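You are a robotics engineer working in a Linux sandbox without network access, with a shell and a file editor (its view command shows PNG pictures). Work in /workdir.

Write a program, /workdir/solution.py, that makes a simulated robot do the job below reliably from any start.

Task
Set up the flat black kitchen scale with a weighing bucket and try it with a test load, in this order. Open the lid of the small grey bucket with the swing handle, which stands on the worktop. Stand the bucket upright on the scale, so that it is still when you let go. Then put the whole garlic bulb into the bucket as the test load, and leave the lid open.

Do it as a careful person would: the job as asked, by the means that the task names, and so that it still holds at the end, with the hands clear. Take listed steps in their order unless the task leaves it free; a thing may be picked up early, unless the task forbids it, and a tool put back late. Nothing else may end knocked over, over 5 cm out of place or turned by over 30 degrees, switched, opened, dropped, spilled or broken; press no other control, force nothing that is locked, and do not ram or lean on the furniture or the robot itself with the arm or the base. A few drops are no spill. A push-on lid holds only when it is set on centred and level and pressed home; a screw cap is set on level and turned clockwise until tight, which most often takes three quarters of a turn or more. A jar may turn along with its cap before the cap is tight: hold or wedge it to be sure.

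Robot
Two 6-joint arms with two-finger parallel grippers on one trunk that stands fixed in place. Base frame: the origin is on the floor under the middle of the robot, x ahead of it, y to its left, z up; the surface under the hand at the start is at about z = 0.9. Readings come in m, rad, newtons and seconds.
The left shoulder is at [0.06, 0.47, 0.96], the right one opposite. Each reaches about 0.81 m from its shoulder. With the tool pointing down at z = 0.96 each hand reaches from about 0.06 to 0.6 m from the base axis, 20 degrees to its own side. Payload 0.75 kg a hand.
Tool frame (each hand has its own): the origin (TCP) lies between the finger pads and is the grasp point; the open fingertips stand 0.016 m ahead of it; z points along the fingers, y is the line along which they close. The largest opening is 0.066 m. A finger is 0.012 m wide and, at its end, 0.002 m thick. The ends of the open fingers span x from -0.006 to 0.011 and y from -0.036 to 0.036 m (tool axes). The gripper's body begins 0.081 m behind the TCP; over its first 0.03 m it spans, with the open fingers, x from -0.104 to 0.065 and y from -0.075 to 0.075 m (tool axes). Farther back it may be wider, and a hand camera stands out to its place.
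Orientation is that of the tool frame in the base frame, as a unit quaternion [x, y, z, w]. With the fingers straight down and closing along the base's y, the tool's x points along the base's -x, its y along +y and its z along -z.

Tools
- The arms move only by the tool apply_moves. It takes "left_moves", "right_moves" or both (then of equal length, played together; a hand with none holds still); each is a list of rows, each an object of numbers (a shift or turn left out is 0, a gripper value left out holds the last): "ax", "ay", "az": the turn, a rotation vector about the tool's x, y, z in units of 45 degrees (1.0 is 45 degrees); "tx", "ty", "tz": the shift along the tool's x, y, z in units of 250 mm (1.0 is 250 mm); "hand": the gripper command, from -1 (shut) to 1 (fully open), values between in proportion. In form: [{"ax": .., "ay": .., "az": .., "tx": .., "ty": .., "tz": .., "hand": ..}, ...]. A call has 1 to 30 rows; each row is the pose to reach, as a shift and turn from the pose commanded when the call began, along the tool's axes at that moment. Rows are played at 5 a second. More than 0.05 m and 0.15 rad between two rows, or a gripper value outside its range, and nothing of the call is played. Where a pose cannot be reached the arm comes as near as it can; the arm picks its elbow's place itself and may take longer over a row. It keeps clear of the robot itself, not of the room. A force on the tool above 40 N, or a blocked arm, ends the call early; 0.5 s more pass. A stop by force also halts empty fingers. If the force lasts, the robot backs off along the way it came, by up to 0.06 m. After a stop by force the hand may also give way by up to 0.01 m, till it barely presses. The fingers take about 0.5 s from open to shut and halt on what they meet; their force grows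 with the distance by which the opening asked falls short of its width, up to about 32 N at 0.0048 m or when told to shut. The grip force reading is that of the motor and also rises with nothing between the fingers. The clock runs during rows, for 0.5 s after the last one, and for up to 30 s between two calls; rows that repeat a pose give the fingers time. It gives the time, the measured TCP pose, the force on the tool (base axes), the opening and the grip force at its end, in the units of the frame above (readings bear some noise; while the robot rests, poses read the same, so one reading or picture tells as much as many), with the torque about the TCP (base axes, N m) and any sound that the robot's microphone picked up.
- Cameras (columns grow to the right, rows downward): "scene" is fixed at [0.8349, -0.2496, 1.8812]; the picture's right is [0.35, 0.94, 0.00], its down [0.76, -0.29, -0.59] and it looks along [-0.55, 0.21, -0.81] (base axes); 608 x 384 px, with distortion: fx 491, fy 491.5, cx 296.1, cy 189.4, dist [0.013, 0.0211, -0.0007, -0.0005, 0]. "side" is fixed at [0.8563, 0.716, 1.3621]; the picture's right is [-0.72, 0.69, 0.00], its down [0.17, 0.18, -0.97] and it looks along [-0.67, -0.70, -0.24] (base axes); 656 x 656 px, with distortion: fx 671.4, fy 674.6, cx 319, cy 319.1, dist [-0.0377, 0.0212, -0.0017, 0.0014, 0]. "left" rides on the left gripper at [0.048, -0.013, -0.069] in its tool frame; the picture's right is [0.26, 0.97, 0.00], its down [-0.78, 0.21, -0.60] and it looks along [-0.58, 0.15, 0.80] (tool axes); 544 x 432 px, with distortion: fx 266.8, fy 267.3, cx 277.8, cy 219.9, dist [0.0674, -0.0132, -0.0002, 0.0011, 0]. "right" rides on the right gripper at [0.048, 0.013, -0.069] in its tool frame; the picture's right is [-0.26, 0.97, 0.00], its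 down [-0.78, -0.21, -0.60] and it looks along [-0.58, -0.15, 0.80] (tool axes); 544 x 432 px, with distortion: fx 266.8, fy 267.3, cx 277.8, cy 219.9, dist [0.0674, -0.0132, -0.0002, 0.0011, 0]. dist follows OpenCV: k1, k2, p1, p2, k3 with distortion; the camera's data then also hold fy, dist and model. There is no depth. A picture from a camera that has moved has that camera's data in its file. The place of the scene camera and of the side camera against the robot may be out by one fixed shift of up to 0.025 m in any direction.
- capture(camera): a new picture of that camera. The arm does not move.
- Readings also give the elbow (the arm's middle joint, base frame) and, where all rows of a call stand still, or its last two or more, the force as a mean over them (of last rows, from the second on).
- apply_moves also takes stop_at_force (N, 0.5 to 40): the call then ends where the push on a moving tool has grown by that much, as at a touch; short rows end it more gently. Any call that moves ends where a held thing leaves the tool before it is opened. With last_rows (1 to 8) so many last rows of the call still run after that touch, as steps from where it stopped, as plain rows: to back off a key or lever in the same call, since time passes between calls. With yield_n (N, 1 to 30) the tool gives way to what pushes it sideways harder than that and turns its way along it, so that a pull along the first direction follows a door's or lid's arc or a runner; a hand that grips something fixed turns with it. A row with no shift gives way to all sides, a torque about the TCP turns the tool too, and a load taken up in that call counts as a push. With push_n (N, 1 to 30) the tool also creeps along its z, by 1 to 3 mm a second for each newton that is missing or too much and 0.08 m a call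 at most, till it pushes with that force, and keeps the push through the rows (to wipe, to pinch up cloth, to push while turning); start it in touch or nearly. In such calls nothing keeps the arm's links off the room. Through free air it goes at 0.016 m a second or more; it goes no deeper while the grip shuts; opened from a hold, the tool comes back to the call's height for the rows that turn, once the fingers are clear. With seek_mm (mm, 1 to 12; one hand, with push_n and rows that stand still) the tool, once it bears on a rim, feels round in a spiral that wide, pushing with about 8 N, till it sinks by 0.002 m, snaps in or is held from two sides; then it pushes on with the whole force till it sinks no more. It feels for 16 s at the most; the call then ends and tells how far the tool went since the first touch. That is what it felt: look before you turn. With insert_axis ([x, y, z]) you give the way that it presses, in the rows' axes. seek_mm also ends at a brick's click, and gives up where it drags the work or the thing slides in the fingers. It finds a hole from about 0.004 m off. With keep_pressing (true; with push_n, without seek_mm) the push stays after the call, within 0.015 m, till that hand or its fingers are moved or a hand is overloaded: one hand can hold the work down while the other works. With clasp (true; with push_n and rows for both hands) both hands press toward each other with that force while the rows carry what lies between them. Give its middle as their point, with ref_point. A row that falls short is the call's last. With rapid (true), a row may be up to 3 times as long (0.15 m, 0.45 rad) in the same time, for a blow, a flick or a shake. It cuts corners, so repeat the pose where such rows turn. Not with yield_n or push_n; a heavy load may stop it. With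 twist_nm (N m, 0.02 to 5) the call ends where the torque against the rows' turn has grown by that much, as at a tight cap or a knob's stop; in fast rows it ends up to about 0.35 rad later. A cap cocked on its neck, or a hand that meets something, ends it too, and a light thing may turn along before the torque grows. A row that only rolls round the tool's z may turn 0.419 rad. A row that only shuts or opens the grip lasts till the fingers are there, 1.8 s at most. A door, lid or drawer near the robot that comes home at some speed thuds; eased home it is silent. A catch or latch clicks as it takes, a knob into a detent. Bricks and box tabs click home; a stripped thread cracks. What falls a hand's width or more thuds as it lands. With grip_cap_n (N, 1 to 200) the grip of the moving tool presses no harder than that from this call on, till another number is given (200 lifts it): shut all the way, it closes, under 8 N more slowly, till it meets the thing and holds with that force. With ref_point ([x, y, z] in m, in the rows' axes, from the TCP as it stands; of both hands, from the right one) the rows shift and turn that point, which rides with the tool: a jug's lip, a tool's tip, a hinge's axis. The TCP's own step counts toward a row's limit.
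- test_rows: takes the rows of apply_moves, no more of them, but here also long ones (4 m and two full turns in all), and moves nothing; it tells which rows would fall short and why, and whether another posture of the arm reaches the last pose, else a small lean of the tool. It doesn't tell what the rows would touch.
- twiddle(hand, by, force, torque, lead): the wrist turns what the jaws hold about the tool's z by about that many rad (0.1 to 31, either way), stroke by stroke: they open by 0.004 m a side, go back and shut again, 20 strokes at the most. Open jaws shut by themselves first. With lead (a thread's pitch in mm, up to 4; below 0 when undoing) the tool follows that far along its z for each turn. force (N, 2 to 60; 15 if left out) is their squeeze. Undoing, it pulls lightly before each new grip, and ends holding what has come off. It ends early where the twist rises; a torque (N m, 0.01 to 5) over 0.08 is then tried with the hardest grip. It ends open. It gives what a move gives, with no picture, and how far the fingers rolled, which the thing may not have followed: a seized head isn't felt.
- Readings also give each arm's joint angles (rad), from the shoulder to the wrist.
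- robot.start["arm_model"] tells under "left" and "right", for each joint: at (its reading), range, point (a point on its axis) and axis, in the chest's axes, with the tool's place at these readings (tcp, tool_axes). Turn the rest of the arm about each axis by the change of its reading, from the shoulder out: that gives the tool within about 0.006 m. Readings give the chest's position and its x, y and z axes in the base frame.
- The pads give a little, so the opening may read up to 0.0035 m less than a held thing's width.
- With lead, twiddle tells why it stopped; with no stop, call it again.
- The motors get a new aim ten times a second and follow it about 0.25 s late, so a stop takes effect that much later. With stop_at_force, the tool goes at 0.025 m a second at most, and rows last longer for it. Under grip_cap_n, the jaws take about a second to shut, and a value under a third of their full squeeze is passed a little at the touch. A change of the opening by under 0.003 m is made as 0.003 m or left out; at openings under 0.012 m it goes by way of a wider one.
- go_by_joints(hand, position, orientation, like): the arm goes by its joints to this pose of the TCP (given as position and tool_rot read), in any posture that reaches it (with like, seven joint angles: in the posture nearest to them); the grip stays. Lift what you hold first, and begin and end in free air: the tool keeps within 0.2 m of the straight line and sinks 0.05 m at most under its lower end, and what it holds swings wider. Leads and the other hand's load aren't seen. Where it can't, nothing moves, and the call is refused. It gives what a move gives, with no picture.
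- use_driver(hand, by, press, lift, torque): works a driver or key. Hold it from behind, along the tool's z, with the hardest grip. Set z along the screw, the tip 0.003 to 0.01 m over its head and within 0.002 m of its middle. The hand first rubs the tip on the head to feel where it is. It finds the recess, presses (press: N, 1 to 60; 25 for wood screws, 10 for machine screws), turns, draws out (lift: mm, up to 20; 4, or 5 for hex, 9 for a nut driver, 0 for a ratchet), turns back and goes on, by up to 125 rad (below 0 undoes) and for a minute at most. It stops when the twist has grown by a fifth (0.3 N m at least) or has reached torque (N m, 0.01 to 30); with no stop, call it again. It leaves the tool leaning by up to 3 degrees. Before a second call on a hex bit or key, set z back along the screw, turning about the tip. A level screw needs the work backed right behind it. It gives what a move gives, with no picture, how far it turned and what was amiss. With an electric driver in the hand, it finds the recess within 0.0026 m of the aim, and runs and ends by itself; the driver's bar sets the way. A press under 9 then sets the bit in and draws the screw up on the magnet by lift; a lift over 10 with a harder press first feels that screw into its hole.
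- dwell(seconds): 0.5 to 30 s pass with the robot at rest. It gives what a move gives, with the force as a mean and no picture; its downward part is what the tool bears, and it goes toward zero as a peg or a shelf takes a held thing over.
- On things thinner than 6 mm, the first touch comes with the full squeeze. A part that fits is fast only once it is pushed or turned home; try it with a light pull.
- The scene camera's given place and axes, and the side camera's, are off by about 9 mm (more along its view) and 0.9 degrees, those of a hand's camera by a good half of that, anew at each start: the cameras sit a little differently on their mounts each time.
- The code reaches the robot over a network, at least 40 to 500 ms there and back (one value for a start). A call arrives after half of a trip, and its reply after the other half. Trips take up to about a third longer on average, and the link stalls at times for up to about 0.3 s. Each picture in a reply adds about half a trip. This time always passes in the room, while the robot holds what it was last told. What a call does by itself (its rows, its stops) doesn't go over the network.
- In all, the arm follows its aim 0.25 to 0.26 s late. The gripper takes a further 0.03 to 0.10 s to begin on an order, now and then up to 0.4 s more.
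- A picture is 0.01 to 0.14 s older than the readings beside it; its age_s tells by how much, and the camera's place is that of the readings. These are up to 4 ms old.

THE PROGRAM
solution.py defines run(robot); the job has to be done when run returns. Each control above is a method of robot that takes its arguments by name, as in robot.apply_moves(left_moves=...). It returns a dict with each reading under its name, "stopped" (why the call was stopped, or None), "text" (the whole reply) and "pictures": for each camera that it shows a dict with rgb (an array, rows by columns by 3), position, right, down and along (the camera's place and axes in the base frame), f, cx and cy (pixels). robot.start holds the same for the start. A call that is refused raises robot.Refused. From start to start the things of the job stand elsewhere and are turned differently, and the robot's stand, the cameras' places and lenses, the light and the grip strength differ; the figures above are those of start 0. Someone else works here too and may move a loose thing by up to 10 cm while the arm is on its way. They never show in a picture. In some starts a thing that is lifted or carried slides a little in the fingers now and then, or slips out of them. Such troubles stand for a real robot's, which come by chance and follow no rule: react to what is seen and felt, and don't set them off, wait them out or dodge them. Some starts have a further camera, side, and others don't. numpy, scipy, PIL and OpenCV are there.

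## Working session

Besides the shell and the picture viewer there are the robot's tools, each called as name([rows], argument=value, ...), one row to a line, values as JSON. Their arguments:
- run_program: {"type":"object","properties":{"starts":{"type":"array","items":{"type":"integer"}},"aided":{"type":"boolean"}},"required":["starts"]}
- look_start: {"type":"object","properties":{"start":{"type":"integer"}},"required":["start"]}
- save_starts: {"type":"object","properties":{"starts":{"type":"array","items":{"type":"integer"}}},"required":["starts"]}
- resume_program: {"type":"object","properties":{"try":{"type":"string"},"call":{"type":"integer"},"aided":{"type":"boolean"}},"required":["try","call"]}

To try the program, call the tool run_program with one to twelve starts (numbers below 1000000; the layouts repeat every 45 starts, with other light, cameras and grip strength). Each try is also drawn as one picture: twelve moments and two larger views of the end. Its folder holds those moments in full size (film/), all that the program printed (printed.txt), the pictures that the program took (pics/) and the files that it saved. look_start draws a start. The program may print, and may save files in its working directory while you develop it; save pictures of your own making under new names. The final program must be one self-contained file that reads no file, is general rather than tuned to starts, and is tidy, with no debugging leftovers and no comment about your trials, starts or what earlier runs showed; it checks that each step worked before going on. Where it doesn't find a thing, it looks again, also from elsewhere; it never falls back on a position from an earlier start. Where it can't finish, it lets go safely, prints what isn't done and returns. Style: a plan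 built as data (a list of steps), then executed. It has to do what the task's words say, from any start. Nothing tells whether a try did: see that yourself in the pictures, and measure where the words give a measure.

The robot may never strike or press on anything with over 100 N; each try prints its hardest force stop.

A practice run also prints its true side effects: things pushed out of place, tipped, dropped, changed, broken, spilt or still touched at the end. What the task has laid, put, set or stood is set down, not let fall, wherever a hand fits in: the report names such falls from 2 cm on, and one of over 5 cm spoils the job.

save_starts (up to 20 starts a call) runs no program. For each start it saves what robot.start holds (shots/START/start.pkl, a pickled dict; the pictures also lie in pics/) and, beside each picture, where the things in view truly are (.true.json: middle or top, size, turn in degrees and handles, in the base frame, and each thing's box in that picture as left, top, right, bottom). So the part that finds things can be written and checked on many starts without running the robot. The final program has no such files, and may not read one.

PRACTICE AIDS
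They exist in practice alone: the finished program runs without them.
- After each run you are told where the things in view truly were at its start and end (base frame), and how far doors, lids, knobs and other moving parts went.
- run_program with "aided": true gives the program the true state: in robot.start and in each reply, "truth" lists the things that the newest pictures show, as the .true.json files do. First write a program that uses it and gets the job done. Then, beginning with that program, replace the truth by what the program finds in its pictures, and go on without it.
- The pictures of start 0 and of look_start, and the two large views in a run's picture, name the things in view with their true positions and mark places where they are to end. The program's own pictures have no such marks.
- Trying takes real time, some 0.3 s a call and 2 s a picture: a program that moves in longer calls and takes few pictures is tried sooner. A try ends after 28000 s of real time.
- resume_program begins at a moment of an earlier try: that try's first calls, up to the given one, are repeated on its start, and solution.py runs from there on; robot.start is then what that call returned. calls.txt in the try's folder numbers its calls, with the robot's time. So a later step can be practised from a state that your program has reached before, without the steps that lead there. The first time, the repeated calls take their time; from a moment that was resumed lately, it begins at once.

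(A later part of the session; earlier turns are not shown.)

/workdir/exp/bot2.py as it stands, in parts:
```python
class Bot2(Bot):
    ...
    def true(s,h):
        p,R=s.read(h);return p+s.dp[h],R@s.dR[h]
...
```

View /workdir/view/a.png

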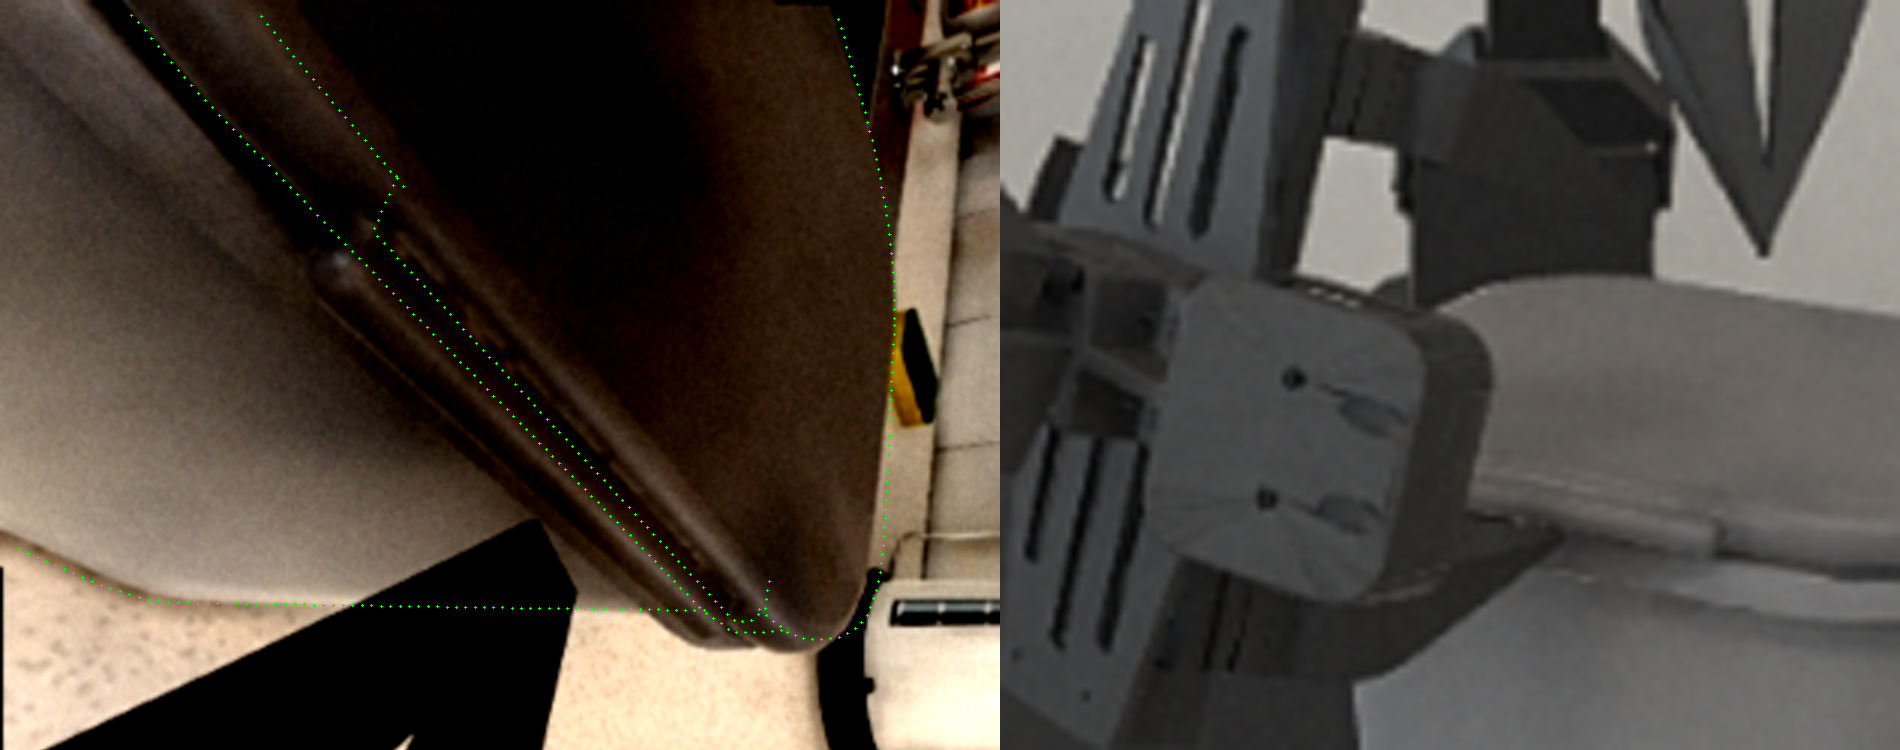

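```bash
cd /workdir && ls -la . exp tools runs && cat exp/base.py
```

```text
.:
total 56
drwxr-xr-x  9 agent agent  4096 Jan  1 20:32 .
drwxr-xr-x 22 root  root   4096 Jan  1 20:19 ..
drwxr-xr-x  2 agent agent  4096 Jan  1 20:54 exp
drwxr-xr-x  2 agent agent  4096 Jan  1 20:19 pics
drwxr-xr-x  8 agent agent  4096 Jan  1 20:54 runs
drwxr-xr-x 37 agent agent  4096 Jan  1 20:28 shots
-rw-r--r--  1 agent agent 20089 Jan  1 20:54 solution.py
drwxr-xr-x  3 agent agent  4096 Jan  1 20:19 start0
drwxr-xr-x  2 agent agent  4096 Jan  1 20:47 tools
drwxr-xr-x  2 agent agent  4096 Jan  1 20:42 view

exp:
total 52
drwxr-xr-x 2 agent agent  4096 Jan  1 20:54 .
drwxr-xr-x 9 agent agent  4096 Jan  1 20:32 ..
-rw-r--r-- 1 agent agent  4399 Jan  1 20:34 base.py
-rw-r--r-- 1 agent agent  2142 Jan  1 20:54 bot2.py
-rw-r--r-- 1 agent agent   813 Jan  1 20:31 e1.py
-rw-r--r-- 1 agent agent   865 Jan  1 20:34 e2.py
-rw-r--r-- 1 agent agent   917 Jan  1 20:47 e3.py
-rw-r--r-- 1 agent agent  1083 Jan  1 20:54 e4.py
-rw-r--r-- 1 agent agent 12465 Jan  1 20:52 vis.py

runs:
total 32
drwxr-xr-x 8 agent agent 4096 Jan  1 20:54 .
drwxr-xr-x 9 agent agent 4096 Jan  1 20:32 ..
drwxr-xr-x 4 agent agent 4096 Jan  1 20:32 003_start6
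drwxr-xr-x 4 agent agent 4096 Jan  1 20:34 004_start20
drwxr-xr-x 4 agent agent 4096 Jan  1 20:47 005_start20
drwxr-xr-x 4 agent agent 4096 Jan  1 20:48 006_start20
drwxr-xr-x 4 agent agent 4096 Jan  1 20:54 007_start6
drwxr-xr-x 4 agent agent 4096 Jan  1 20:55 008_start6

tools:
total 40
drwxr-xr-x 2 agent agent 4096 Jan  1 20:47 .
drwxr-xr-x 9 agent agent 4096 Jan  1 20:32 ..
-rw-r--r-- 1 agent agent 1718 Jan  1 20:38 cal_caddy.py
-rw-r--r-- 1 agent agent 3025 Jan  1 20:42 cal_fing.py
-rw-r--r-- 1 agent agent  849 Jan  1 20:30 crop.py
-rw-r--r-- 1 agent agent 1025 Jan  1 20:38 lib.py
-rw-r--r-- 1 agent agent  795 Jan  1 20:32 mont.py
-rw-r--r-- 1 agent agent  346 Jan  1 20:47 showfix.py
-rw-r--r-- 1 agent agent  836 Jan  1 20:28 summ.py
-rw-r--r-- 1 agent agent  804 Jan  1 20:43 t_sweep.py
import numpy as np, cv2, pickle, time
from scipy.spatial.transform import Rotation as Rot
np.set_printoptions(precision=4,suppress=True,linewidth=160)
L1,L2,L3,OFF=0.30585,0.3,0.1997,0.1960
LO=np.array([-3.054,-1.815,0.035,-3.054,-1.8326,-3.054]);HI=np.array([3.054,1.2217,3.1067,3.054,2.199,3.054])
def unit(v):
    v=np.asarray(v,float);return v/np.linalg.norm(v)
def rz(a): return Rot.from_rotvec([0,0,a]).as_matrix()
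def ry(a): return Rot.from_rotvec([0,a,0]).as_matrix()
def rx(a): return Rot.from_rotvec([a,0,0]).as_matrix()
def SH(h): return np.array([0.06,0.47 if h=='left' else -0.47,0.96])
def fk(h,q):
    s=-1 if h=='left' else 1
    R=rz(s*q[0]);e=SH(h)+R@ry(q[1]+OFF)@[0,0,L1]
    R=R@ry(q[1]+q[2]);w=e+R@[0,0,L2]
    R=R@rz(s*q[3])@ry(q[4])@rz(s*q[5])
    return w+L3*R[:,2],R
def ik(h,p,R,flip=False):
    s=-1 if h=='left' else 1
    w=p-L3*R[:,2]-SH(h);d=np.linalg.norm(w)
    if d>L1+L2: return None
    q1=np.arctan2(w[1],w[0]);el=np.arccos((d*d-L1*L1-L2*L2)/(2*L1*L2))
    up=np.arctan2(np.hypot(w[0],w[1]),w[2])-np.arctan2(L2*np.sin(el),L1+L2*np.cos(el))
    M=(rz(q1)@ry(up+el)).T@R
    g=-1 if flip else 1
    q5=g*np.arccos(np.clip(M[2,2],-1,1));q4=np.arctan2(g*M[1,2],g*M[0,2]);q6=np.arctan2(g*M[2,1],-g*M[2,0])
    return np.array([s*q1,up-OFF,el+OFF,s*q4,q5,s*q6])
def tool(az,tilt,roll=0):
    "tool leaning 'tilt' from straight down toward heading az, rolled about its z"
    return rz(az)@ry(np.pi-tilt)@rz(roll)
D=np.radians
class Bot:
    def __init__(s,robot):
        s.r=robot;s.last=robot.start;s.n=0;s.verbose=False
    def pose(s,h):
        return np.array(s.last[h+'_position']),Rot.from_quat(s.last[h+'_tool_rot']).as_matrix()
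    def q(s,h): return np.delete(np.array(s.last[h+'_joint angles']),2)
    def note(s,r,tag,h=None):
        s.last=r;s.n+=1
        if h and (s.verbose or r['stopped'] or tag=='grip'): print(s.n,tag,'t=%.1f'%r['clock'],h,np.array(r[h+'_position']),'F',r[h+'_wrist_force'],'T',r[h+'_ft_torque'],'w',r[h+'_width'],'g',r[h+'_grasp_force'],'STOP '+str(r['stopped']) if r['stopped'] else '',list(r.get('pictures',{})),r.get('sound',''))
        return r
    def truth(s,name):
        for t in s.last.get('truth',[]):
            if t['name']==name: return t
    def path(s,h,poses,hand=None,tag='path',step=0.04,astep=0.12,hold=0,**kw):
        p0,R0=s.pose(h);pts=[];a,A=p0,R0
        for p,R in poses:
            rv=Rot.from_matrix(A.T@R).as_rotvec()
            n=int(max(1,np.ceil(np.linalg.norm(p-a)/step),np.ceil(np.linalg.norm(rv)/astep)))
            pts+=[(a+(p-a)*k/n,A@Rot.from_rotvec(rv*k/n).as_matrix()) for k in range(1,n+1)];a,A=p,R
        pts+=[pts[-1]]*hold
        while pts:
            part,pts=pts[:30],pts[30:];rows=[]
            for p,R in part:
                t=R0.T@(p-p0)/0.25;v=Rot.from_matrix(R0.T@R).as_rotvec()/(np.pi/4)
                row=dict(zip(('tx','ty','tz','ax','ay','az'),map(float,(*t,*v))))
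                if hand is not None: row['hand']=hand
                rows.append(row)
            r=s.note(s.r.apply_moves(**{h+'_moves':rows},**kw),tag,h)
            p0,R0=part[-1]
            if r['stopped']: break
        return r
    def go(s,h,p,R,n=1,**kw):
        for i in range(n): r=s.path(h,[(np.array(p,float),R)],**kw)
        a,A=s.pose(h);s.verbose and print('     err',(a-p)*1000,np.degrees(Rot.from_matrix(A@R.T).as_rotvec()),'q',s.q(h))
        return r
    def grip(s,h,v,n=4,**kw):
        return s.note(s.r.apply_moves(**{h+'_moves':[{'hand':v}]*n},**kw),'grip',h)
    def joints(s,h,p,R,like=None):
        kw={} if like is None else {'like':[float(x) for x in np.insert(like,2,0)]}
        r=s.note(s.r.go_by_joints(hand=h,position=[float(x) for x in p],orientation=[float(x) for x in Rot.from_matrix(R).as_quat()],**kw),'joints',h)
        a,A=s.pose(h);s.verbose and print('     err',(a-p)*1000,np.degrees(Rot.from_matrix(A@R.T).as_rotvec()),'q',s.q(h))
        return r
    def cap(s,c):
        r=s.r.capture(camera=c);s.n+=1
        s.capt=r
        if 'truth' in r: s.last['truth']=r['truth']
        return r['pictures'][c]
    def state(s,cam='scene'):
        s.cap(cam)
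        c=s.truth('food waste caddy');l=s.truth('food waste caddy lid');g=s.truth('garlic bulb');h=s.truth('food waste caddy handle')
        print(s.n,'TRUTH caddy',c and (c['centre'],c['yaw'],c['tilt']),'lid',l and l['now'],'handle',h and h['now'],'garlic',g and (g['centre'],g['tilt']))
```

```bash
cd /workdir && cat exp/vis.py
```

```text
from scipy.spatial import ConvexHull
def turn(v): return cv2.Rodrigues(np.asarray(v,float))[0]
def frame(R=None,p=(0,0,0)):
    T=np.eye(4);T[:3,3]=p
    if R is not None: T[:3,:3]=R
    return T
def carry(T,P): return P@T[:3,:3].T+T[:3,3]
def twist(T): return np.r_[T[:3,3],cv2.Rodrigues(T[:3,:3])[0][:,0]]
def step(x): return frame(turn(x[3:]),x[:3])
def standing(x,y,yaw,z=0.9): return frame(rz(yaw),(x,y,z))
def yaw_of(T): return np.arctan2(T[1,0],T[0,0])
def wrap(a): return (a+np.pi)%(2*np.pi)-np.pi
inv=np.linalg.inv
NB=12
class View:
    def __init__(s,pic):
        s.rgb=pic['rgb'];s.pose=frame(np.column_stack([pic['right'],pic['down'],pic['along']]),pic['position'])
        u,_,vt=np.linalg.svd(s.pose[:3,:3]);s.pose[:3,:3]=u@vt
        s.f=np.array([pic['f'],pic.get('fy',pic['f'])]);s.c=np.array([pic['cx'],pic['cy']]);s.dist=np.array(pic.get('dist',np.zeros(5)),float)
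        s.tone=np.log(s.rgb.astype(np.float32).mean(2)+25);s.soft=cv2.GaussianBlur(s.tone,(0,0),0.7)
        s.free=np.ones(s.tone.shape,np.uint8);s.maps={}
    def pixels(s,P):
        xy=np.clip(P[...,:2]/np.maximum(P[...,2:],0.005),-1.6,1.6);x,y=xy[...,0],xy[...,1];r=x*x+y*y;k1,k2,p1,p2,k3=s.dist
        g=1+r*(k1+r*(k2+r*k3))
        return np.stack([x*g+2*p1*x*y+p2*(r+2*x*x),y*g+p1*(r+2*y*y)+2*p2*x*y],-1)*s.f+s.c
    def cell(s,px):
        H,W=s.tone.shape;i=np.round(px).astype(int);return np.clip(i[...,1],0,H-1),np.clip(i[...,0],0,W-1)
    def usable(s,px,m=3):
        H,W=s.tone.shape;ok=(px[...,0]>m)&(px[...,0]<W-1-m)&(px[...,1]>m)&(px[...,1]<H-1-m)
        return ok&(s.free[s.cell(px)]>0)
    def profiles(s,px,n,reach):
        d=np.arange(-reach-1,reach+1.01,0.5);t=n[:,::-1]*[-1,1]
        q=px[:,None,None]+d[None,:,None,None]*n[:,None,None]+np.array([-1.5,0,1.5])[None,None,:,None]*t[:,None,None]
        q=q.reshape(len(px),-1,2).astype(np.float32)
        v=cv2.remap(s.soft,q[...,0],q[...,1],cv2.INTER_LINEAR,borderMode=cv2.BORDER_REPLICATE).reshape(len(px),len(d),3).mean(2)
        g=v[:,2:]-v[:,:-2];d=d[1:-1]
        return d,g*s.usable(px[:,None]+d[None,:,None]*n[:,None],1)
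    def edge_maps(s,spread):
        "per normal direction: how much an edge of that direction stands out nearby"
        if spread not in s.maps:
            t=cv2.GaussianBlur(s.tone,(0,0),1.1);gx=cv2.Sobel(t,-1,1,0)/8;gy=cv2.Sobel(t,-1,0,1)/8
            m=gx*gx+gy*gy;w=m/(m+0.016**2)*s.free;a=np.arctan2(gy,gx);k=cv2.getStructuringElement(cv2.MORPH_ELLIPSE,(2*spread+1,)*2)
            M=np.array([cv2.GaussianBlur(cv2.dilate(w*np.cos(a-np.pi*i/NB)**12,k),(0,0),0.5*spread+0.3) for i in range(NB)])
            s.maps[spread]=M-0.6*M.mean(0)
        return s.maps[spread]
    def plain(s):
        "how even and colourless the picture is, 0..1"
        if 'plain' not in s.maps:
            t=cv2.GaussianBlur(s.tone,(0,0),1.3);m=np.hypot(cv2.Sobel(t,-1,1,0),cv2.Sobel(t,-1,0,1))/8
            c=np.log(cv2.GaussianBlur(s.rgb,(0,0),1.5).astype(np.float32)+15);c-=c.mean(2,keepdims=True);c-=np.median(c.reshape(-1,3)[::7],axis=0)
            s.maps['plain']=np.exp(-(cv2.blur(m,(3,3))/0.03)**2-(np.linalg.norm(c,axis=2)/0.2)**2)
        return s.maps['plain']
def ring(a,b,r,z,n=6,y0=0):
    t=np.linspace(0,np.pi/2,n);o=[]
    for k,(sx,sy) in enumerate([(1,1),(-1,1),(-1,-1),(1,-1)]):
        o.append(np.c_[sx*(a-r)+r*np.cos(t+k*np.pi/2),y0+sy*(b-r)+r*np.sin(t+k*np.pi/2),np.full(n,z)])
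    return np.vstack(o)
def planes(V):
    e=ConvexHull(V).equations;return e[np.unique(np.round(e,3),axis=0,return_index=True)[1]]
def hidden(eye,P,E,shrink=0.0007):
    a=E[:,:3]@eye+E[:,3]+shrink;b=(P-eye)@E[:,:3].T
    t=-a/np.where(np.abs(b)<1e-9,1e-9,b)
    lo=np.where(b<0,t,0).max(1);hi=np.where(b>=0,t,1).min(1)
    return lo<np.minimum(hi,1)
class Shape:
    def __init__(s,parts,pol=None,short=None,inner=None):
        s.parts=parts;s.A=np.vstack(parts);s.E=[planes(v) for v in parts]
        s.pol=np.zeros(len(parts)) if pol is None else np.array(pol);s.short=np.zeros(len(parts)) if short is None else np.array(short);s.inner=inner
def outline(view,T,sh,gap=5,crop=True):
    eye=inv(T)[:3,3];out=[];base=0
    for k,V in enumerate(sh.parts):
        C=carry(T,V)
        if C[:,2].min()>0.008:
            xy=(C[:,:2]/C[:,2:]).astype(np.float32);h=cv2.convexHull(xy,returnPoints=False)[:,0];h=np.r_[h,h[0]]
            L=np.r_[0,np.cumsum(np.linalg.norm(np.diff(xy[h],axis=0),axis=1))]*view.f[0]
            at=np.arange(gap/2,min(L[-1],4000),gap);j=np.searchsorted(L,at)-1;w=(at-L[j])/(L[j+1]-L[j])
            za,zb=C[h[j],2],C[h[j+1],2];w=w*za/(w*za+(1-w)*zb)
            out.append(np.c_[h[j]+base,h[j+1]+base,w,np.full(len(j),k)][np.linalg.norm(V[h[j]]-V[h[j+1]],axis=1)>=sh.short[k]])
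        base+=len(V)
    if not out: return np.zeros((0,4))
    S=np.vstack(out)
    if crop: S=S[view.usable(view.pixels(carry(T,pts(sh.A,S))))]
    P=pts(sh.A,S);ok=np.ones(len(S),bool)
    if len(S):
        for k,e in enumerate(sh.E): ok&=~(hidden(eye,P,e)&(S[:,3]!=k))
    return S[ok]
def pts(A,S,d=0):
    a,b=A[S[:,0].astype(int)],A[S[:,1].astype(int)];return a+(b-a)*(S[:,2:3]+d)
def normals(view,T,A,S):
    px=view.pixels(carry(T,pts(A,S)));t=view.pixels(carry(T,pts(A,S,0.01)))-px;t/=np.linalg.norm(t,axis=1,keepdims=True)+1e-12
    return px,t[:,::-1]*[1,-1]
def peaks(d,g,pol,c=0.03):
    m=np.where(pol[:,None]==0,np.abs(g),np.maximum(g*pol[:,None],0))
    top=(m[:,1:-1]>=m[:,:-2])&(m[:,1:-1]>m[:,2:])
    den=m[:,:-2]-2*m[:,1:-1]+m[:,2:]
    at=d[1:-1]+0.25*(m[:,:-2]-m[:,2:])/np.where(den<-1e-9,den,-1)*top
    x=m[:,1:-1]**2
    return at,top*x/(x+c**2)
def assign(at,st,cur,sig):
    w=st*np.exp(-0.5*((at-cur[:,None])/sig)**2);W=w.sum(1)
    return (w*at).sum(1)/(W+1e-9)-cur,W/(W+0.3),w.max(1)
def jac(view,T,P,n,B=np.eye(4)):
    p0=view.pixels(carry(T,P))
    return np.stack([((view.pixels(carry(T@B@step(e*1e-5)@inv(B),P))-p0)*n).sum(1)/1e-5 for e in np.eye(6)],1)
def fit(view,T,sh,sigs=(6,4,3,2,1.3,1),prior=(.03,.03,.03,.06,.06,.06),c=0.03,S0=None,B=np.eye(4),T0=None):
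    A=sh.A;T0=T if T0 is None else T0;L=np.diag(1/np.array(prior)**2)
    for sig in sigs:
        S=outline(view,T,sh) if S0 is None else S0[view.usable(view.pixels(carry(T,pts(A,S0))))]
        if len(S)<10: return T,0,S
        px,n=normals(view,T,A,S);at,st=peaks(*view.profiles(px,n,np.ceil(2.5*sig+1)),sh.pol[S[:,3].astype(int)],c)
        J=jac(view,T,pts(A,S),n,B);x=np.zeros(6);x0=twist(inv(B)@inv(T0)@T@B)
        for _ in range(6):
            r,w,W=assign(at,st,J@x,sig);w=w/(sig*sig*4)
            x+=np.linalg.solve(J.T@(J*w[:,None])+L,J.T@(w*r)-L@(x+x0))
        T=T@B@step(x)@inv(B)
    return T,W.mean(),S
def rate(view,sh,anchor,Ts,spread,n=90):
    S=outline(view,anchor,sh,gap=2,crop=False)
    if len(S)<10: return np.zeros(len(Ts))
    S=S[np.linspace(0,len(S)-1,n).astype(int)];P=np.vstack([pts(sh.A,S),pts(sh.A,S,0.02)])
    if sh.inner is not None:
        eye=inv(anchor)[:3,3];P=np.vstack([P,sh.inner[~np.any([hidden(eye,sh.inner,e,0.002) for e in sh.E],0)]])
    px=view.pixels(P@Ts[:,:3,:3].transpose(0,2,1)+Ts[:,None,:3,3]);t=px[:,n:2*n]-px[:,:n]
    b=np.round((np.arctan2(t[...,1],t[...,0])/np.pi+0.5)*NB).astype(int)%NB;ok=view.usable(px[:,:n])
    sc=(view.edge_maps(spread)[(b,*view.cell(px[:,:n]))]*ok).sum(1)/(0.7*ok.sum(1)+0.3*n)
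    if len(P)>2*n:
        ok=view.usable(px[:,2*n:]);sc*=((view.plain()[view.cell(px[:,2*n:])]*ok).sum(1)+1)/(ok.sum(1)+2)
    return sc
def draw(view,T,sh,k=3,im=None,col=(0,255,0)):
    if im is None: im=cv2.resize(view.rgb[:,:,::-1],None,fx=k,fy=k,interpolation=cv2.INTER_CUBIC)
    S=outline(view,T,sh,gap=3);px=view.pixels(carry(T,pts(sh.A,S)))
    for p in px: cv2.circle(im,tuple(np.round((p+0.5)*k-0.5).astype(int)),1 if k>1 else 0,col,-1)
    return im,px
CP={'fa': 0.065, 'fb': 0.0525, 'fr': 0.033, 'wa': 0.078, 'wb': 0.0659, 'wr': 0.0346, 'ba': 0.083, 'bb': 0.07, 'br': 0.0385, 'b0': 0.1495, 'b1': 0.157, 'la': 0.0841, 'lb': 0.0712, 'lr': 0.0379, 'l0': 0.159, 'l1': 0.172, 'ch': 0.005, 'ta': 0.0342, 'tb': 0.079, 't0': 0.1599, 't1': 0.167, 'hx': 0.0885, 'ht': 0.0015, 'hw': 0.0064, 'hy': 0.101, 'hr': 0.012, 'h0': 0.0057, 'hz': 0.13, 'ly': 0.001}
def caddy_parts(c):
    "x along the hinge, y toward the tab, z up from the foot"
    g=type('G',(),c)
    body=np.vstack([ring(g.fa,g.fb,g.fr,.001),ring(g.wa,g.wb,g.wr,g.b0)])
    band=np.vstack([ring(g.ba,g.bb,g.br,g.b0),ring(g.ba,g.bb,g.br,g.b1)])
    lid=np.vstack([ring(g.la-i*g.ch,g.lb-i*g.ch,g.lr-i*g.ch,z,y0=g.ly) for i,z in((1,g.l0),(.3,g.l0+.3*g.ch),(0,g.l0+g.ch),(0,g.l1-g.ch),(.3,g.l1-.3*g.ch),(1,g.l1))])
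    tab=np.array([[x,y,z] for x in(-g.ta,g.ta) for y,z in((.068,g.t0),(.068,g.t1),(g.tb-.002,g.t0),(g.tb-.002,g.t1),(g.tb,g.t0+.002),(g.tb,g.t1-.002))])
    H=frame(rx(D(4)),(0,0,g.hz))
    def box(xs,ys): return carry(H,np.array([[x,y,z] for x in xs for y in ys for z in(-g.hw,g.hw)]))
    return [body,band,lid,tab]+[box([s*g.hx-g.ht,s*g.hx+g.ht],[g.h0,-g.hy+g.hr]) for s in(-1,1)]+[box([-g.hx+g.hr,g.hx-g.hr],[-g.hy-g.ht,-g.hy+g.ht])]
def caddy_shape(c):
    inner=np.vstack([ring(.06,.048,.03,.172,2),ring(.03,.02,.01,.172,1),ring(.068,.056,.034,.035,3),ring(.072,.060,.034,.08,3)])
    return Shape(caddy_parts(c),[0,0,0,0,1,1,1],[0,0,0,0,.02,.02,.02],inner)
CADDY=caddy_shape(CP)
def true_caddy(T):
    c=T['food waste caddy'];return standing(c['centre'][0],c['centre'][1],D(c['yaw']+180))
def best_few(Ts,sc,k,apart=0.025,turned=0.5):
    out=[]
    for i in np.argsort(-sc)[:600]:
        if all(np.linalg.norm(Ts[i][:3,3]-T[:3,3])>apart or np.linalg.norm(Ts[i][:3,0]-T[:3,0])>turned for T in out):
            out.append(Ts[i])
            if len(out)==k: break
    return out
def sweep(view,sh,centre,span,yaws,z=0.9,keep=6,prior=(.03,.03,.03,.02,.02,.3)):
    C=inv(view.pose);far=np.linalg.norm(carry(C,np.r_[centre,z+0.1]));gap=max(0.008,5*far/view.f[0]);spread=int(np.clip(round(0.55*gap*view.f[0]/far),2,7))
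    G=np.stack(np.meshgrid(*[c+np.arange(-s,s+1e-6,gap) for c,s in zip(centre,span)]),-1).reshape(-1,2);Ts=[];sc=[]
    for a in yaws:
        W=np.tile(standing(0,0,a,z),(len(G),1,1));W[:,:2,3]=G;Ts.append(C@W);sc.append(rate(view,sh,C@standing(*centre,a,z),Ts[-1],spread))
    res=[fit(view,T,sh,(spread+1,3,2,1.3,1),prior) for T in best_few(np.vstack(Ts),np.concatenate(sc),keep)]
    res=[(T,q*(0.5+rate(view,sh,T,T[None],1)[0]),q) for T,q,S in res]
    return sorted(res,key=lambda r:-r[1])
# ---- fingers
def mount(h):
    s=1 if h=='right' else -1
    a=unit([-0.578,-s*0.155,0.801]);r=unit([-s*0.259,0.966,0]);r=unit(r-a*(a@r));return frame(np.column_stack([r,np.cross(a,r),a]),[0.048,s*0.0132,-0.0695])
FV=np.array([[-.0197,.0053,-.04],[-.0003,0,.0155],[.0095,0,.0155],[.0095,.002,.0155],[.0213,.0243,-.04]])
FS=np.array([[i+o,i+1+o,w,o//5] for o in(0,5) for i,ws in((0,np.linspace(0,.95,24)),(1,np.linspace(.2,.8,8)),(3,np.linspace(.03,.7,24))) for w in ws])
def finger_verts(w):
    V=FV+[0,w/2,0];return [V,V*[1,-1,1]]
def calibrate(view,h,w=0.066):
    M=mount(h);sh=Shape([carry(inv(M),v) for v in finger_verts(w)],[1,-1]);best=None
    for dz in(0,-.008,.008):
        T,q,S=fit(view,frame(None,(0,0,dz)),sh,(20,14,10,7,5,3,2,1.3,1),(.004,.004,.008,.007,.007,.007),0.12,FS)
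        if best is None or q>best[1]: best=(M@inv(T),q)
    return best
def mask_fingers(view,M,w):
    m=np.zeros(view.free.shape,np.uint8);base=np.array([[-.02,.004,-.045],[.026,.004,-.045],[.024,.012,-.03],[.026,.03,-.045],[-.025,.007,-.06],[-.02,.03,-.06]])
    for s,V in zip((1,-1),finger_verts(w)):
        C=carry(inv(M),np.vstack([V,(base+[0,w/2,0])*[1,s,1]]));xy=(C[:,:2]/np.maximum(C[:,2:],0.004)).astype(np.float32);H=cv2.convexHull(xy)[:,0]
        P=np.vstack([np.linspace(a,b,30) for a,b in zip(H,np.roll(H,-1,0))]);cv2.fillPoly(m,[np.round(view.pixels(np.c_[P,np.ones(len(P))])).astype(np.int32)],1)
    view.free=1-cv2.dilate(m,np.ones((9,9),np.uint8))
def refind(view,sh,T,ang=0.16,depth=(-.015,0,.015),yaws=(-.1,0,.1),keep=4,mid=(0,0,.1),prior=(.01,.01,.01,.04,.04,.04),B=np.eye(4)):
    "local search about T (camera from object)"
    g=np.arange(-ang,ang+1e-6,0.02);Q=np.array([frame(turn([a,b,0])) for a in g for b in g]);Ts=[];sc=[];u=unit(carry(T,np.array(mid)))
    for y in yaws:
        for d in depth:
            A=frame(None,u*d)@T@frame(rz(y));Ts.append(Q@A);sc.append(rate(view,sh,A,Ts[-1],4))
    res=[fit(view,X,sh,(6,4,3,2,1.3,1),prior,B=B,T0=T) for X in [T]+best_few(np.vstack(Ts),np.concatenate(sc),keep,0.01,0.12)]
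    return max(res,key=lambda r:r[1]*len(r[2])/(len(r[2])+40))
```

```bash
cd /workdir && cat exp/bot2.py exp/e4.py tools/lib.py tools/showfix.py tools/mont.py
```

```text
class Bot2(Bot):
    def __init__(s,robot):
        Bot.__init__(s,robot);s.dp={h:np.zeros(3) for h in('left','right')};s.dR={h:np.eye(3) for h in s.dp};s.M={};s.saved=[];s.T={}
        s.remember()
    def remember(s):
        for t in s.last.get('truth',[]): s.T[t['name']]=t
    def calib(s,h,pic=None):
        pic=pic or s.r.start.get('pictures',{}).get(h) or s.cap(h)
        s.M[h],q=calibrate(View(pic),h,s.last[h+'_width'])
    def read(s,h): return Bot.pose(s,h)
    def true(s,h):
        p,R=s.read(h);return p+s.dp[h],R@s.dR[h]
    def to(s,h,p,R,n=1,**kw): return s.go(h,np.array(p)-s.dp[h],R@s.dR[h].T,n=n,**kw)
    def along(s,h,poses,**kw): return s.path(h,[(p-s.dp[h],R@s.dR[h].T) for p,R in poses],**kw)
    def W(s):
        l=s.T['food waste caddy lid'];c=s.T['food waste caddy'];return standing(c['centre'][0],c['centre'][1],D(c['yaw']+180),c['foot_top_z'][0])
    def fix(s,h,sh=None,update=True,**kw):
        pic=s.cap(h);s.remember();v=View(pic);w=s.last[h+'_width'];mask_fingers(v,s.M[h],w);p,R=s.true(h);W=s.W()
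        T,q,S=refind(v,sh or CADDY,inv(frame(R,p)@s.M[h])@W,B=inv(W)@frame(R,p),**kw);X=W@inv(T)@inv(s.M[h]);p0,R0=s.read(h)
        dp,dR=X[:3,3]-p0,R0.T@X[:3,:3]
        print(s.n,'fix',h,'q%.2f n%d'%(q,len(S)),'dp',np.round(dp*1000,1),'dR(tool)',np.round(np.degrees(twist(frame(dR))[3:]),1),'q',np.round(s.q(h),2))
        s.saved.append(dict(pic=pic,h=h,M=s.M[h],w=w,T=T,W=W,read=frame(R0,p0),q=s.q(h),truth=dict(s.T)));pickle.dump(s.saved,open('fixes.pkl','wb'))
        if update and q>0.3: s.dp[h],s.dR[h]=dp,dR
    def near(s,h,**kw): s.fix(h,ang=0.04,depth=(0,),yaws=(0,),prior=(.003,.003,.003,.004,.004,.004),**kw)
    def show(s,*hs):
        for h in hs: print('   ',h,'true',s.true(h)[0],'F',s.last[h+'_wrist_force'],'w',s.last[h+'_width'],[l for l in s.last['text'].split('\n') if 'sound' in l or 'hear' in l])
def margin(h,p,R,flip=False):
    q=ik(h,p,R,flip)
    return -1 if q is None else min((q-LO).min(),(HI-q).min(),abs(q[4]))
def best_roll(h,p,az,tilt,rolls):
    r=max(rolls,key=lambda r:margin(h,p,tool(az,tilt,r)));print('roll',np.degrees(r),ik(h,p,tool(az,tilt,r)));return r
def run(robot):
    b=Bot2(robot);h='right';g='left';b.calib(h);b.calib(g);W=b.W()
    f=W[:3,1];az=np.arctan2(-f[1],-f[0]);P=lambda *v:carry(W,np.array(v,float))
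    tip=lambda p,R,y=0:p-R@[0.0045,y,0.0155]
    # holder
    a0=np.arctan2(*(P(0,0,0)-SH(g))[1::-1]);u=rz(a0)[:,0];Rg=tool(a0,D(35));hold=P(0,-0.042,0.172)
    b.to(g,hold-u*0.06+[0,0,.08],Rg);b.fix(g)
    b.to(g,tip(hold,Rg)+[0,0,.02],Rg,hand=-1,n=2)
    # hook
    ro=best_roll(h,P(0,.09,.19),az-D(25),D(78),[D(90),D(-90)]);R=tool(az-D(25),D(78),ro);side=1 if R[2,1]<0 else -1
    b.to(h,P(0,.17,.22),tool(az-D(25),D(60),ro));b.fix(h)
    b.to(h,tip(P(0,.12,.17),R,side*0.033),R,n=2);b.fix(h)
    b.to(h,tip(P(0,.09,.153),R,side*0.033),R,n=2);b.near(h)
    b.to(h,tip(P(0,.072,.153),R,side*0.033),R,n=2);b.near(h,update=False);b.state('side');b.show(h,g)
    b.to(g,tip(hold,Rg)+[0,0,-.0],Rg);b.show(g)
    b.to(g,tip(hold,Rg)+[0,0,-.012],Rg);b.show(g);b.state('side')
    for k in range(1,7):
        th=D(3*k-2);b.to(h,tip(P(0,-.07+.142*np.cos(th),.159+.142*np.sin(th)),R,side*0.033),R);b.show(h,g);b.state('side')
exec(open('/workdir/exp/base.py').read());exec(open('/workdir/exp/vis.py').read())
import json,glob,sys
def shot(s):
    d=pickle.load(open(f'/workdir/shots/{s}/start.pkl','rb'));T={}
    for f in glob.glob(f'/workdir/shots/{s}/pics/*.true.json'):
        for t in json.load(open(f))['things']: T.setdefault(t['name'],t)
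    return d,T
def box(s,cam,name):
    for t in json.load(open(f'/workdir/shots/{s}/pics/000_{cam}.true.json'))['things']:
        if t['name']==name: return t.get('box')
def loadpic(f):
    p=json.load(open(f[:-4]+'.json'));p['rgb']=cv2.imread(f)[:,:,::-1].copy();return p
def tile(ims,cols,out='/workdir/view/a.png'):
    ims=list(ims)
    while len(ims)%cols: ims.append(np.zeros_like(ims[0]))
    cv2.imwrite(out,np.vstack([np.hstack(ims[i:i+cols]) for i in range(0,len(ims),cols)]))
def cropto(im,px,k,size=400):
    c=(px.min(0)+px.max(0))/2*k;r=(px.max(0)-px.min(0)).max()*0.56*k
    M=np.array([[1,0,r-c[0]],[0,1,r-c[1]]])*size/(2*r);return cv2.warpAffine(im,M,(size,size),flags=cv2.INTER_AREA)
exec(open('/workdir/tools/lib.py').read())
F=pickle.load(open(sys.argv[1]+'/fixes.pkl','rb'));idx=list(map(int,sys.argv[2:])) or range(len(F));ims=[]
for i in idx:
    f=F[i];v=View(f['pic']);mask_fingers(v,f['M'],f['w']);v.rgb=(255*(v.rgb/255.)**0.8).astype(np.uint8);v.rgb[v.free==0,2]=120
    ims.append(draw(v,f['T'],CADDY,1)[0])
tile(ims,3)
import sys,cv2,numpy as np
# usage: mont.py out cols width files...  (file may have :x0,y0,x1,y1 crop)
out,cols,w=sys.argv[1],int(sys.argv[2]),int(sys.argv[3]);ims=[]
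for f in sys.argv[4:]:
    c=None
    if ':' in f: f,c=f.split(':');c=list(map(int,c.split(',')))
    im=cv2.imread(f)
    if c: im=im[c[1]:c[3],c[0]:c[2]]
    im=cv2.resize(im,(w,int(im.shape[0]*w/im.shape[1])),interpolation=cv2.INTER_AREA if w<im.shape[1] else cv2.INTER_CUBIC)
    cv2.putText(im,f.split('/')[-1][:-4],(4,14),0,0.45,(0,255,0),1);ims.append(im)
rows=[]
for i in range(0,len(ims),cols):
    r=ims[i:i+cols];H=max(x.shape[0] for x in r)
    r=[cv2.copyMakeBorder(x,0,H-x.shape[0],0,0,0) for x in r]
    r=np.hstack(r);rows.append(cv2.copyMakeBorder(r,0,0,0,cols*w-r.shape[1],0))
cv2.imwrite(out,np.vstack(rows))
```

View /workdir/start0/pics/000_side.png

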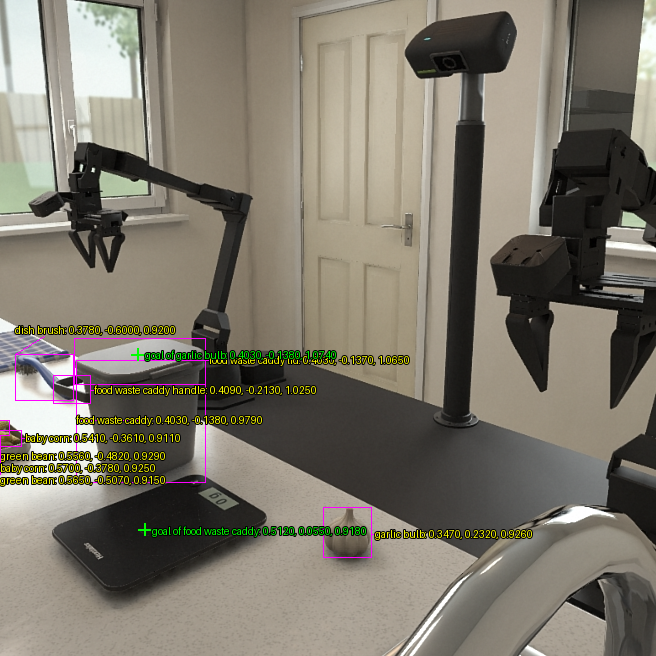

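```bash
cd /workdir && ls runs/008_start6 runs/008_start6/pics && cat runs/008_start6/printed.txt && python3 -c "
import json
d=json.load(open('shots/6/pics/000_side.true.json'))
for t in d['things']:
    if 'caddy' in t['name'] or 'garlic' in t['name'] or 'scale' in t['name']: print(t)
"
```

```text
runs/008_start6:
calls.txt
film
film.png
fixes.pkl
pics
printed.txt
solution.py

runs/008_start6/pics:
000_left.json
000_left.png
000_right.json
000_right.png
000_scene.json
000_scene.png
000_side.json
000_side.png
002_left.json
002_left.png
007_right.json
007_right.png
010_right.json
010_right.png
014_right.json
014_right.png
017_right.json
017_right.png
018_side.json
018_side.png
021_side.json
021_side.png
024_side.json
024_side.png
026_side.json
026_side.png
028_side.json
028_side.png
030_side.json
030_side.png
032_side.json
032_side.png
034_side.json
034_side.png
2 fix left q0.54 n300 dp [ 3.6 -1.8 -6. ] dR(tool) [-1.5  0.9 -1.9] q [ 0.97  0.2   1.14  0.02  1.22 -0.05]
roll 90.0 [ 0.5263 -0.1394  2.1726  1.8555  0.6396 -0.4989]
6 fix right q0.54 n124 dp [  2.1   4.  -16.6] dR(tool) [ 0.2 -0.1 -1.7] q [ 0.3  -0.29  1.99  0.98  0.88  0.27]
9 fix right q0.44 n169 dp [ -6.4   1.7 -18.4] dR(tool) [-1.4  1.5 -0.7] q [ 0.39 -0.24  2.17  1.65  0.74 -0.26]
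12 fix right q0.37 n187 dp [ -7.1   1.8 -14.1] dR(tool) [-1.5  1.5 -0.7] q [ 0.5  -0.17  2.13  1.71  0.61 -0.33]
15 fix right q0.37 n190 dp [ -7.    1.9 -13.4] dR(tool) [-1.6  1.5 -0.7] q [ 0.56 -0.14  2.11  1.77  0.56 -0.38]
16 TRUTH caddy ([0.386, -0.043, 0.979], 1.0, 0) lid -0.0 handle -94.0 garlic ([0.525, 0.395, 0.926], 0)
    right true [ 0.3875 -0.1379  1.0895] F [-8.4, -9.6, 0.0] w 0.0661 []
    left true [ 0.3818 -0.0154  1.1081] F [-4.3, 5.1, -1.8] w 0.0 []
    left true [ 0.3825 -0.0151  1.0884] F [11.0, -17.1, 14.8] w 0.0 []
    left true [ 0.3819 -0.0124  1.0885] F [11.7, -16.3, 19.3] w 0.0 []
19 TRUTH caddy ([0.386, -0.041, 0.98], 1.0, 1) lid -0.0 handle -94.0 garlic ([0.525, 0.395, 0.926], 0)
    right true [ 0.3878 -0.1375  1.0908] F [-8.0, -1.8, -5.3] w 0.0661 []
    left true [ 0.3819 -0.0123  1.0885] F [10.7, -15.8, 19.4] w 0.0 []
21 TRUTH caddy ([0.386, -0.041, 0.98], 1.0, 1) lid -0.0 handle -94.0 garlic ([0.525, 0.395, 0.926], 0)
    right true [ 0.3891 -0.1369  1.0947] F [2.5, 0.3, -7.1] w 0.0661 []
    left true [ 0.3819 -0.0122  1.0885] F [9.5, -14.0, 18.6] w 0.0 []
23 TRUTH caddy ([0.386, -0.041, 0.98], 1.0, 1) lid -0.0 handle -94.0 garlic ([0.525, 0.395, 0.926], 0)
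    right true [ 0.3882 -0.139   1.112 ] F [2.1, -0.9, -8.2] w 0.0661 []
    left true [ 0.3819 -0.0121  1.0885] F [9.2, -14.2, 17.8] w 0.0 []
25 TRUTH caddy ([0.386, -0.041, 0.98], 1.0, 1) lid -0.0 handle -94.0 garlic ([0.525, 0.395, 0.926], 0)
    right true [ 0.3882 -0.1381  1.1184] F [1.0, 1.7, -9.8] w 0.0661 []
    left true [ 0.3819 -0.012   1.0885] F [8.7, -13.1, 16.9] w 0.0 []
27 TRUTH caddy ([0.386, -0.041, 0.98], 1.0, 1) lid -0.0 handle -94.0 garlic ([0.525, 0.395, 0.926], 0)
    right true [ 0.3855 -0.1355  1.1265] F [2.2, -0.1, -9.3] w 0.0661 []
    left true [ 0.3818 -0.0119  1.0885] F [8.6, -12.6, 15.9] w 0.0 []
29 TRUTH caddy ([0.386, -0.041, 0.98], 1.0, 1) lid -0.0 handle -94.0 garlic ([0.525, 0.395, 0.926], 0)
    right true [ 0.3864 -0.1341  1.1343] F [1.7, -0.5, -8.1] w 0.0661 []
    left true [ 0.3818 -0.0119  1.0885] F [7.7, -11.5, 16.6] w 0.0 []
31 TRUTH caddy ([0.386, -0.041, 0.98], 1.0, 1) lid -0.0 handle -94.0 garlic ([0.525, 0.395, 0.926], 0)
{'name': 'food waste caddy lid', 'centre': [0.385, -0.059, 1.065], 'handles': [[0.386, -0.134, 1.063]], 'moves': 'turns', 'axis': [-1.0, -0.02, 0.0], 'pivot': [0.384, 0.012, 1.059], 'now': -0.0, 'shut_open': [0.0, 108.0], 'box': [292, 388, 436, 438]}
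{'name': 'food waste caddy', 'centre': [0.385, -0.058, 0.979], 'size': [0.166, 0.14, 0.158], 'yaw': 1.0, 'tilt': 0, 'foot_top_z': [0.9, 1.058], 'box': [293, 417, 434, 553]}
{'name': 'kitchen scale pan', 'top': [0.512, 0.155, 0.918], 'size': [0.146, 0.14], 'yaw': -90.0}
{'name': 'garlic bulb', 'centre': [0.525, 0.395, 0.926], 'size': [0.056, 0.056, 0.051], 'yaw': 40.0, 'tilt': 0, 'foot_top_z': [0.9, 0.951], 'box': [529, 419, 561, 450]}
```

```bash
cd /workdir && python3 tools/mont.py view/a.png 2 700 runs/008_start6/pics/002_left.png runs/008_start6/pics/007_right.png runs/008_start6/pics/010_right.png runs/008_start6/pics/018_side.png:240,330,520,560
```

```text
(no output)
```

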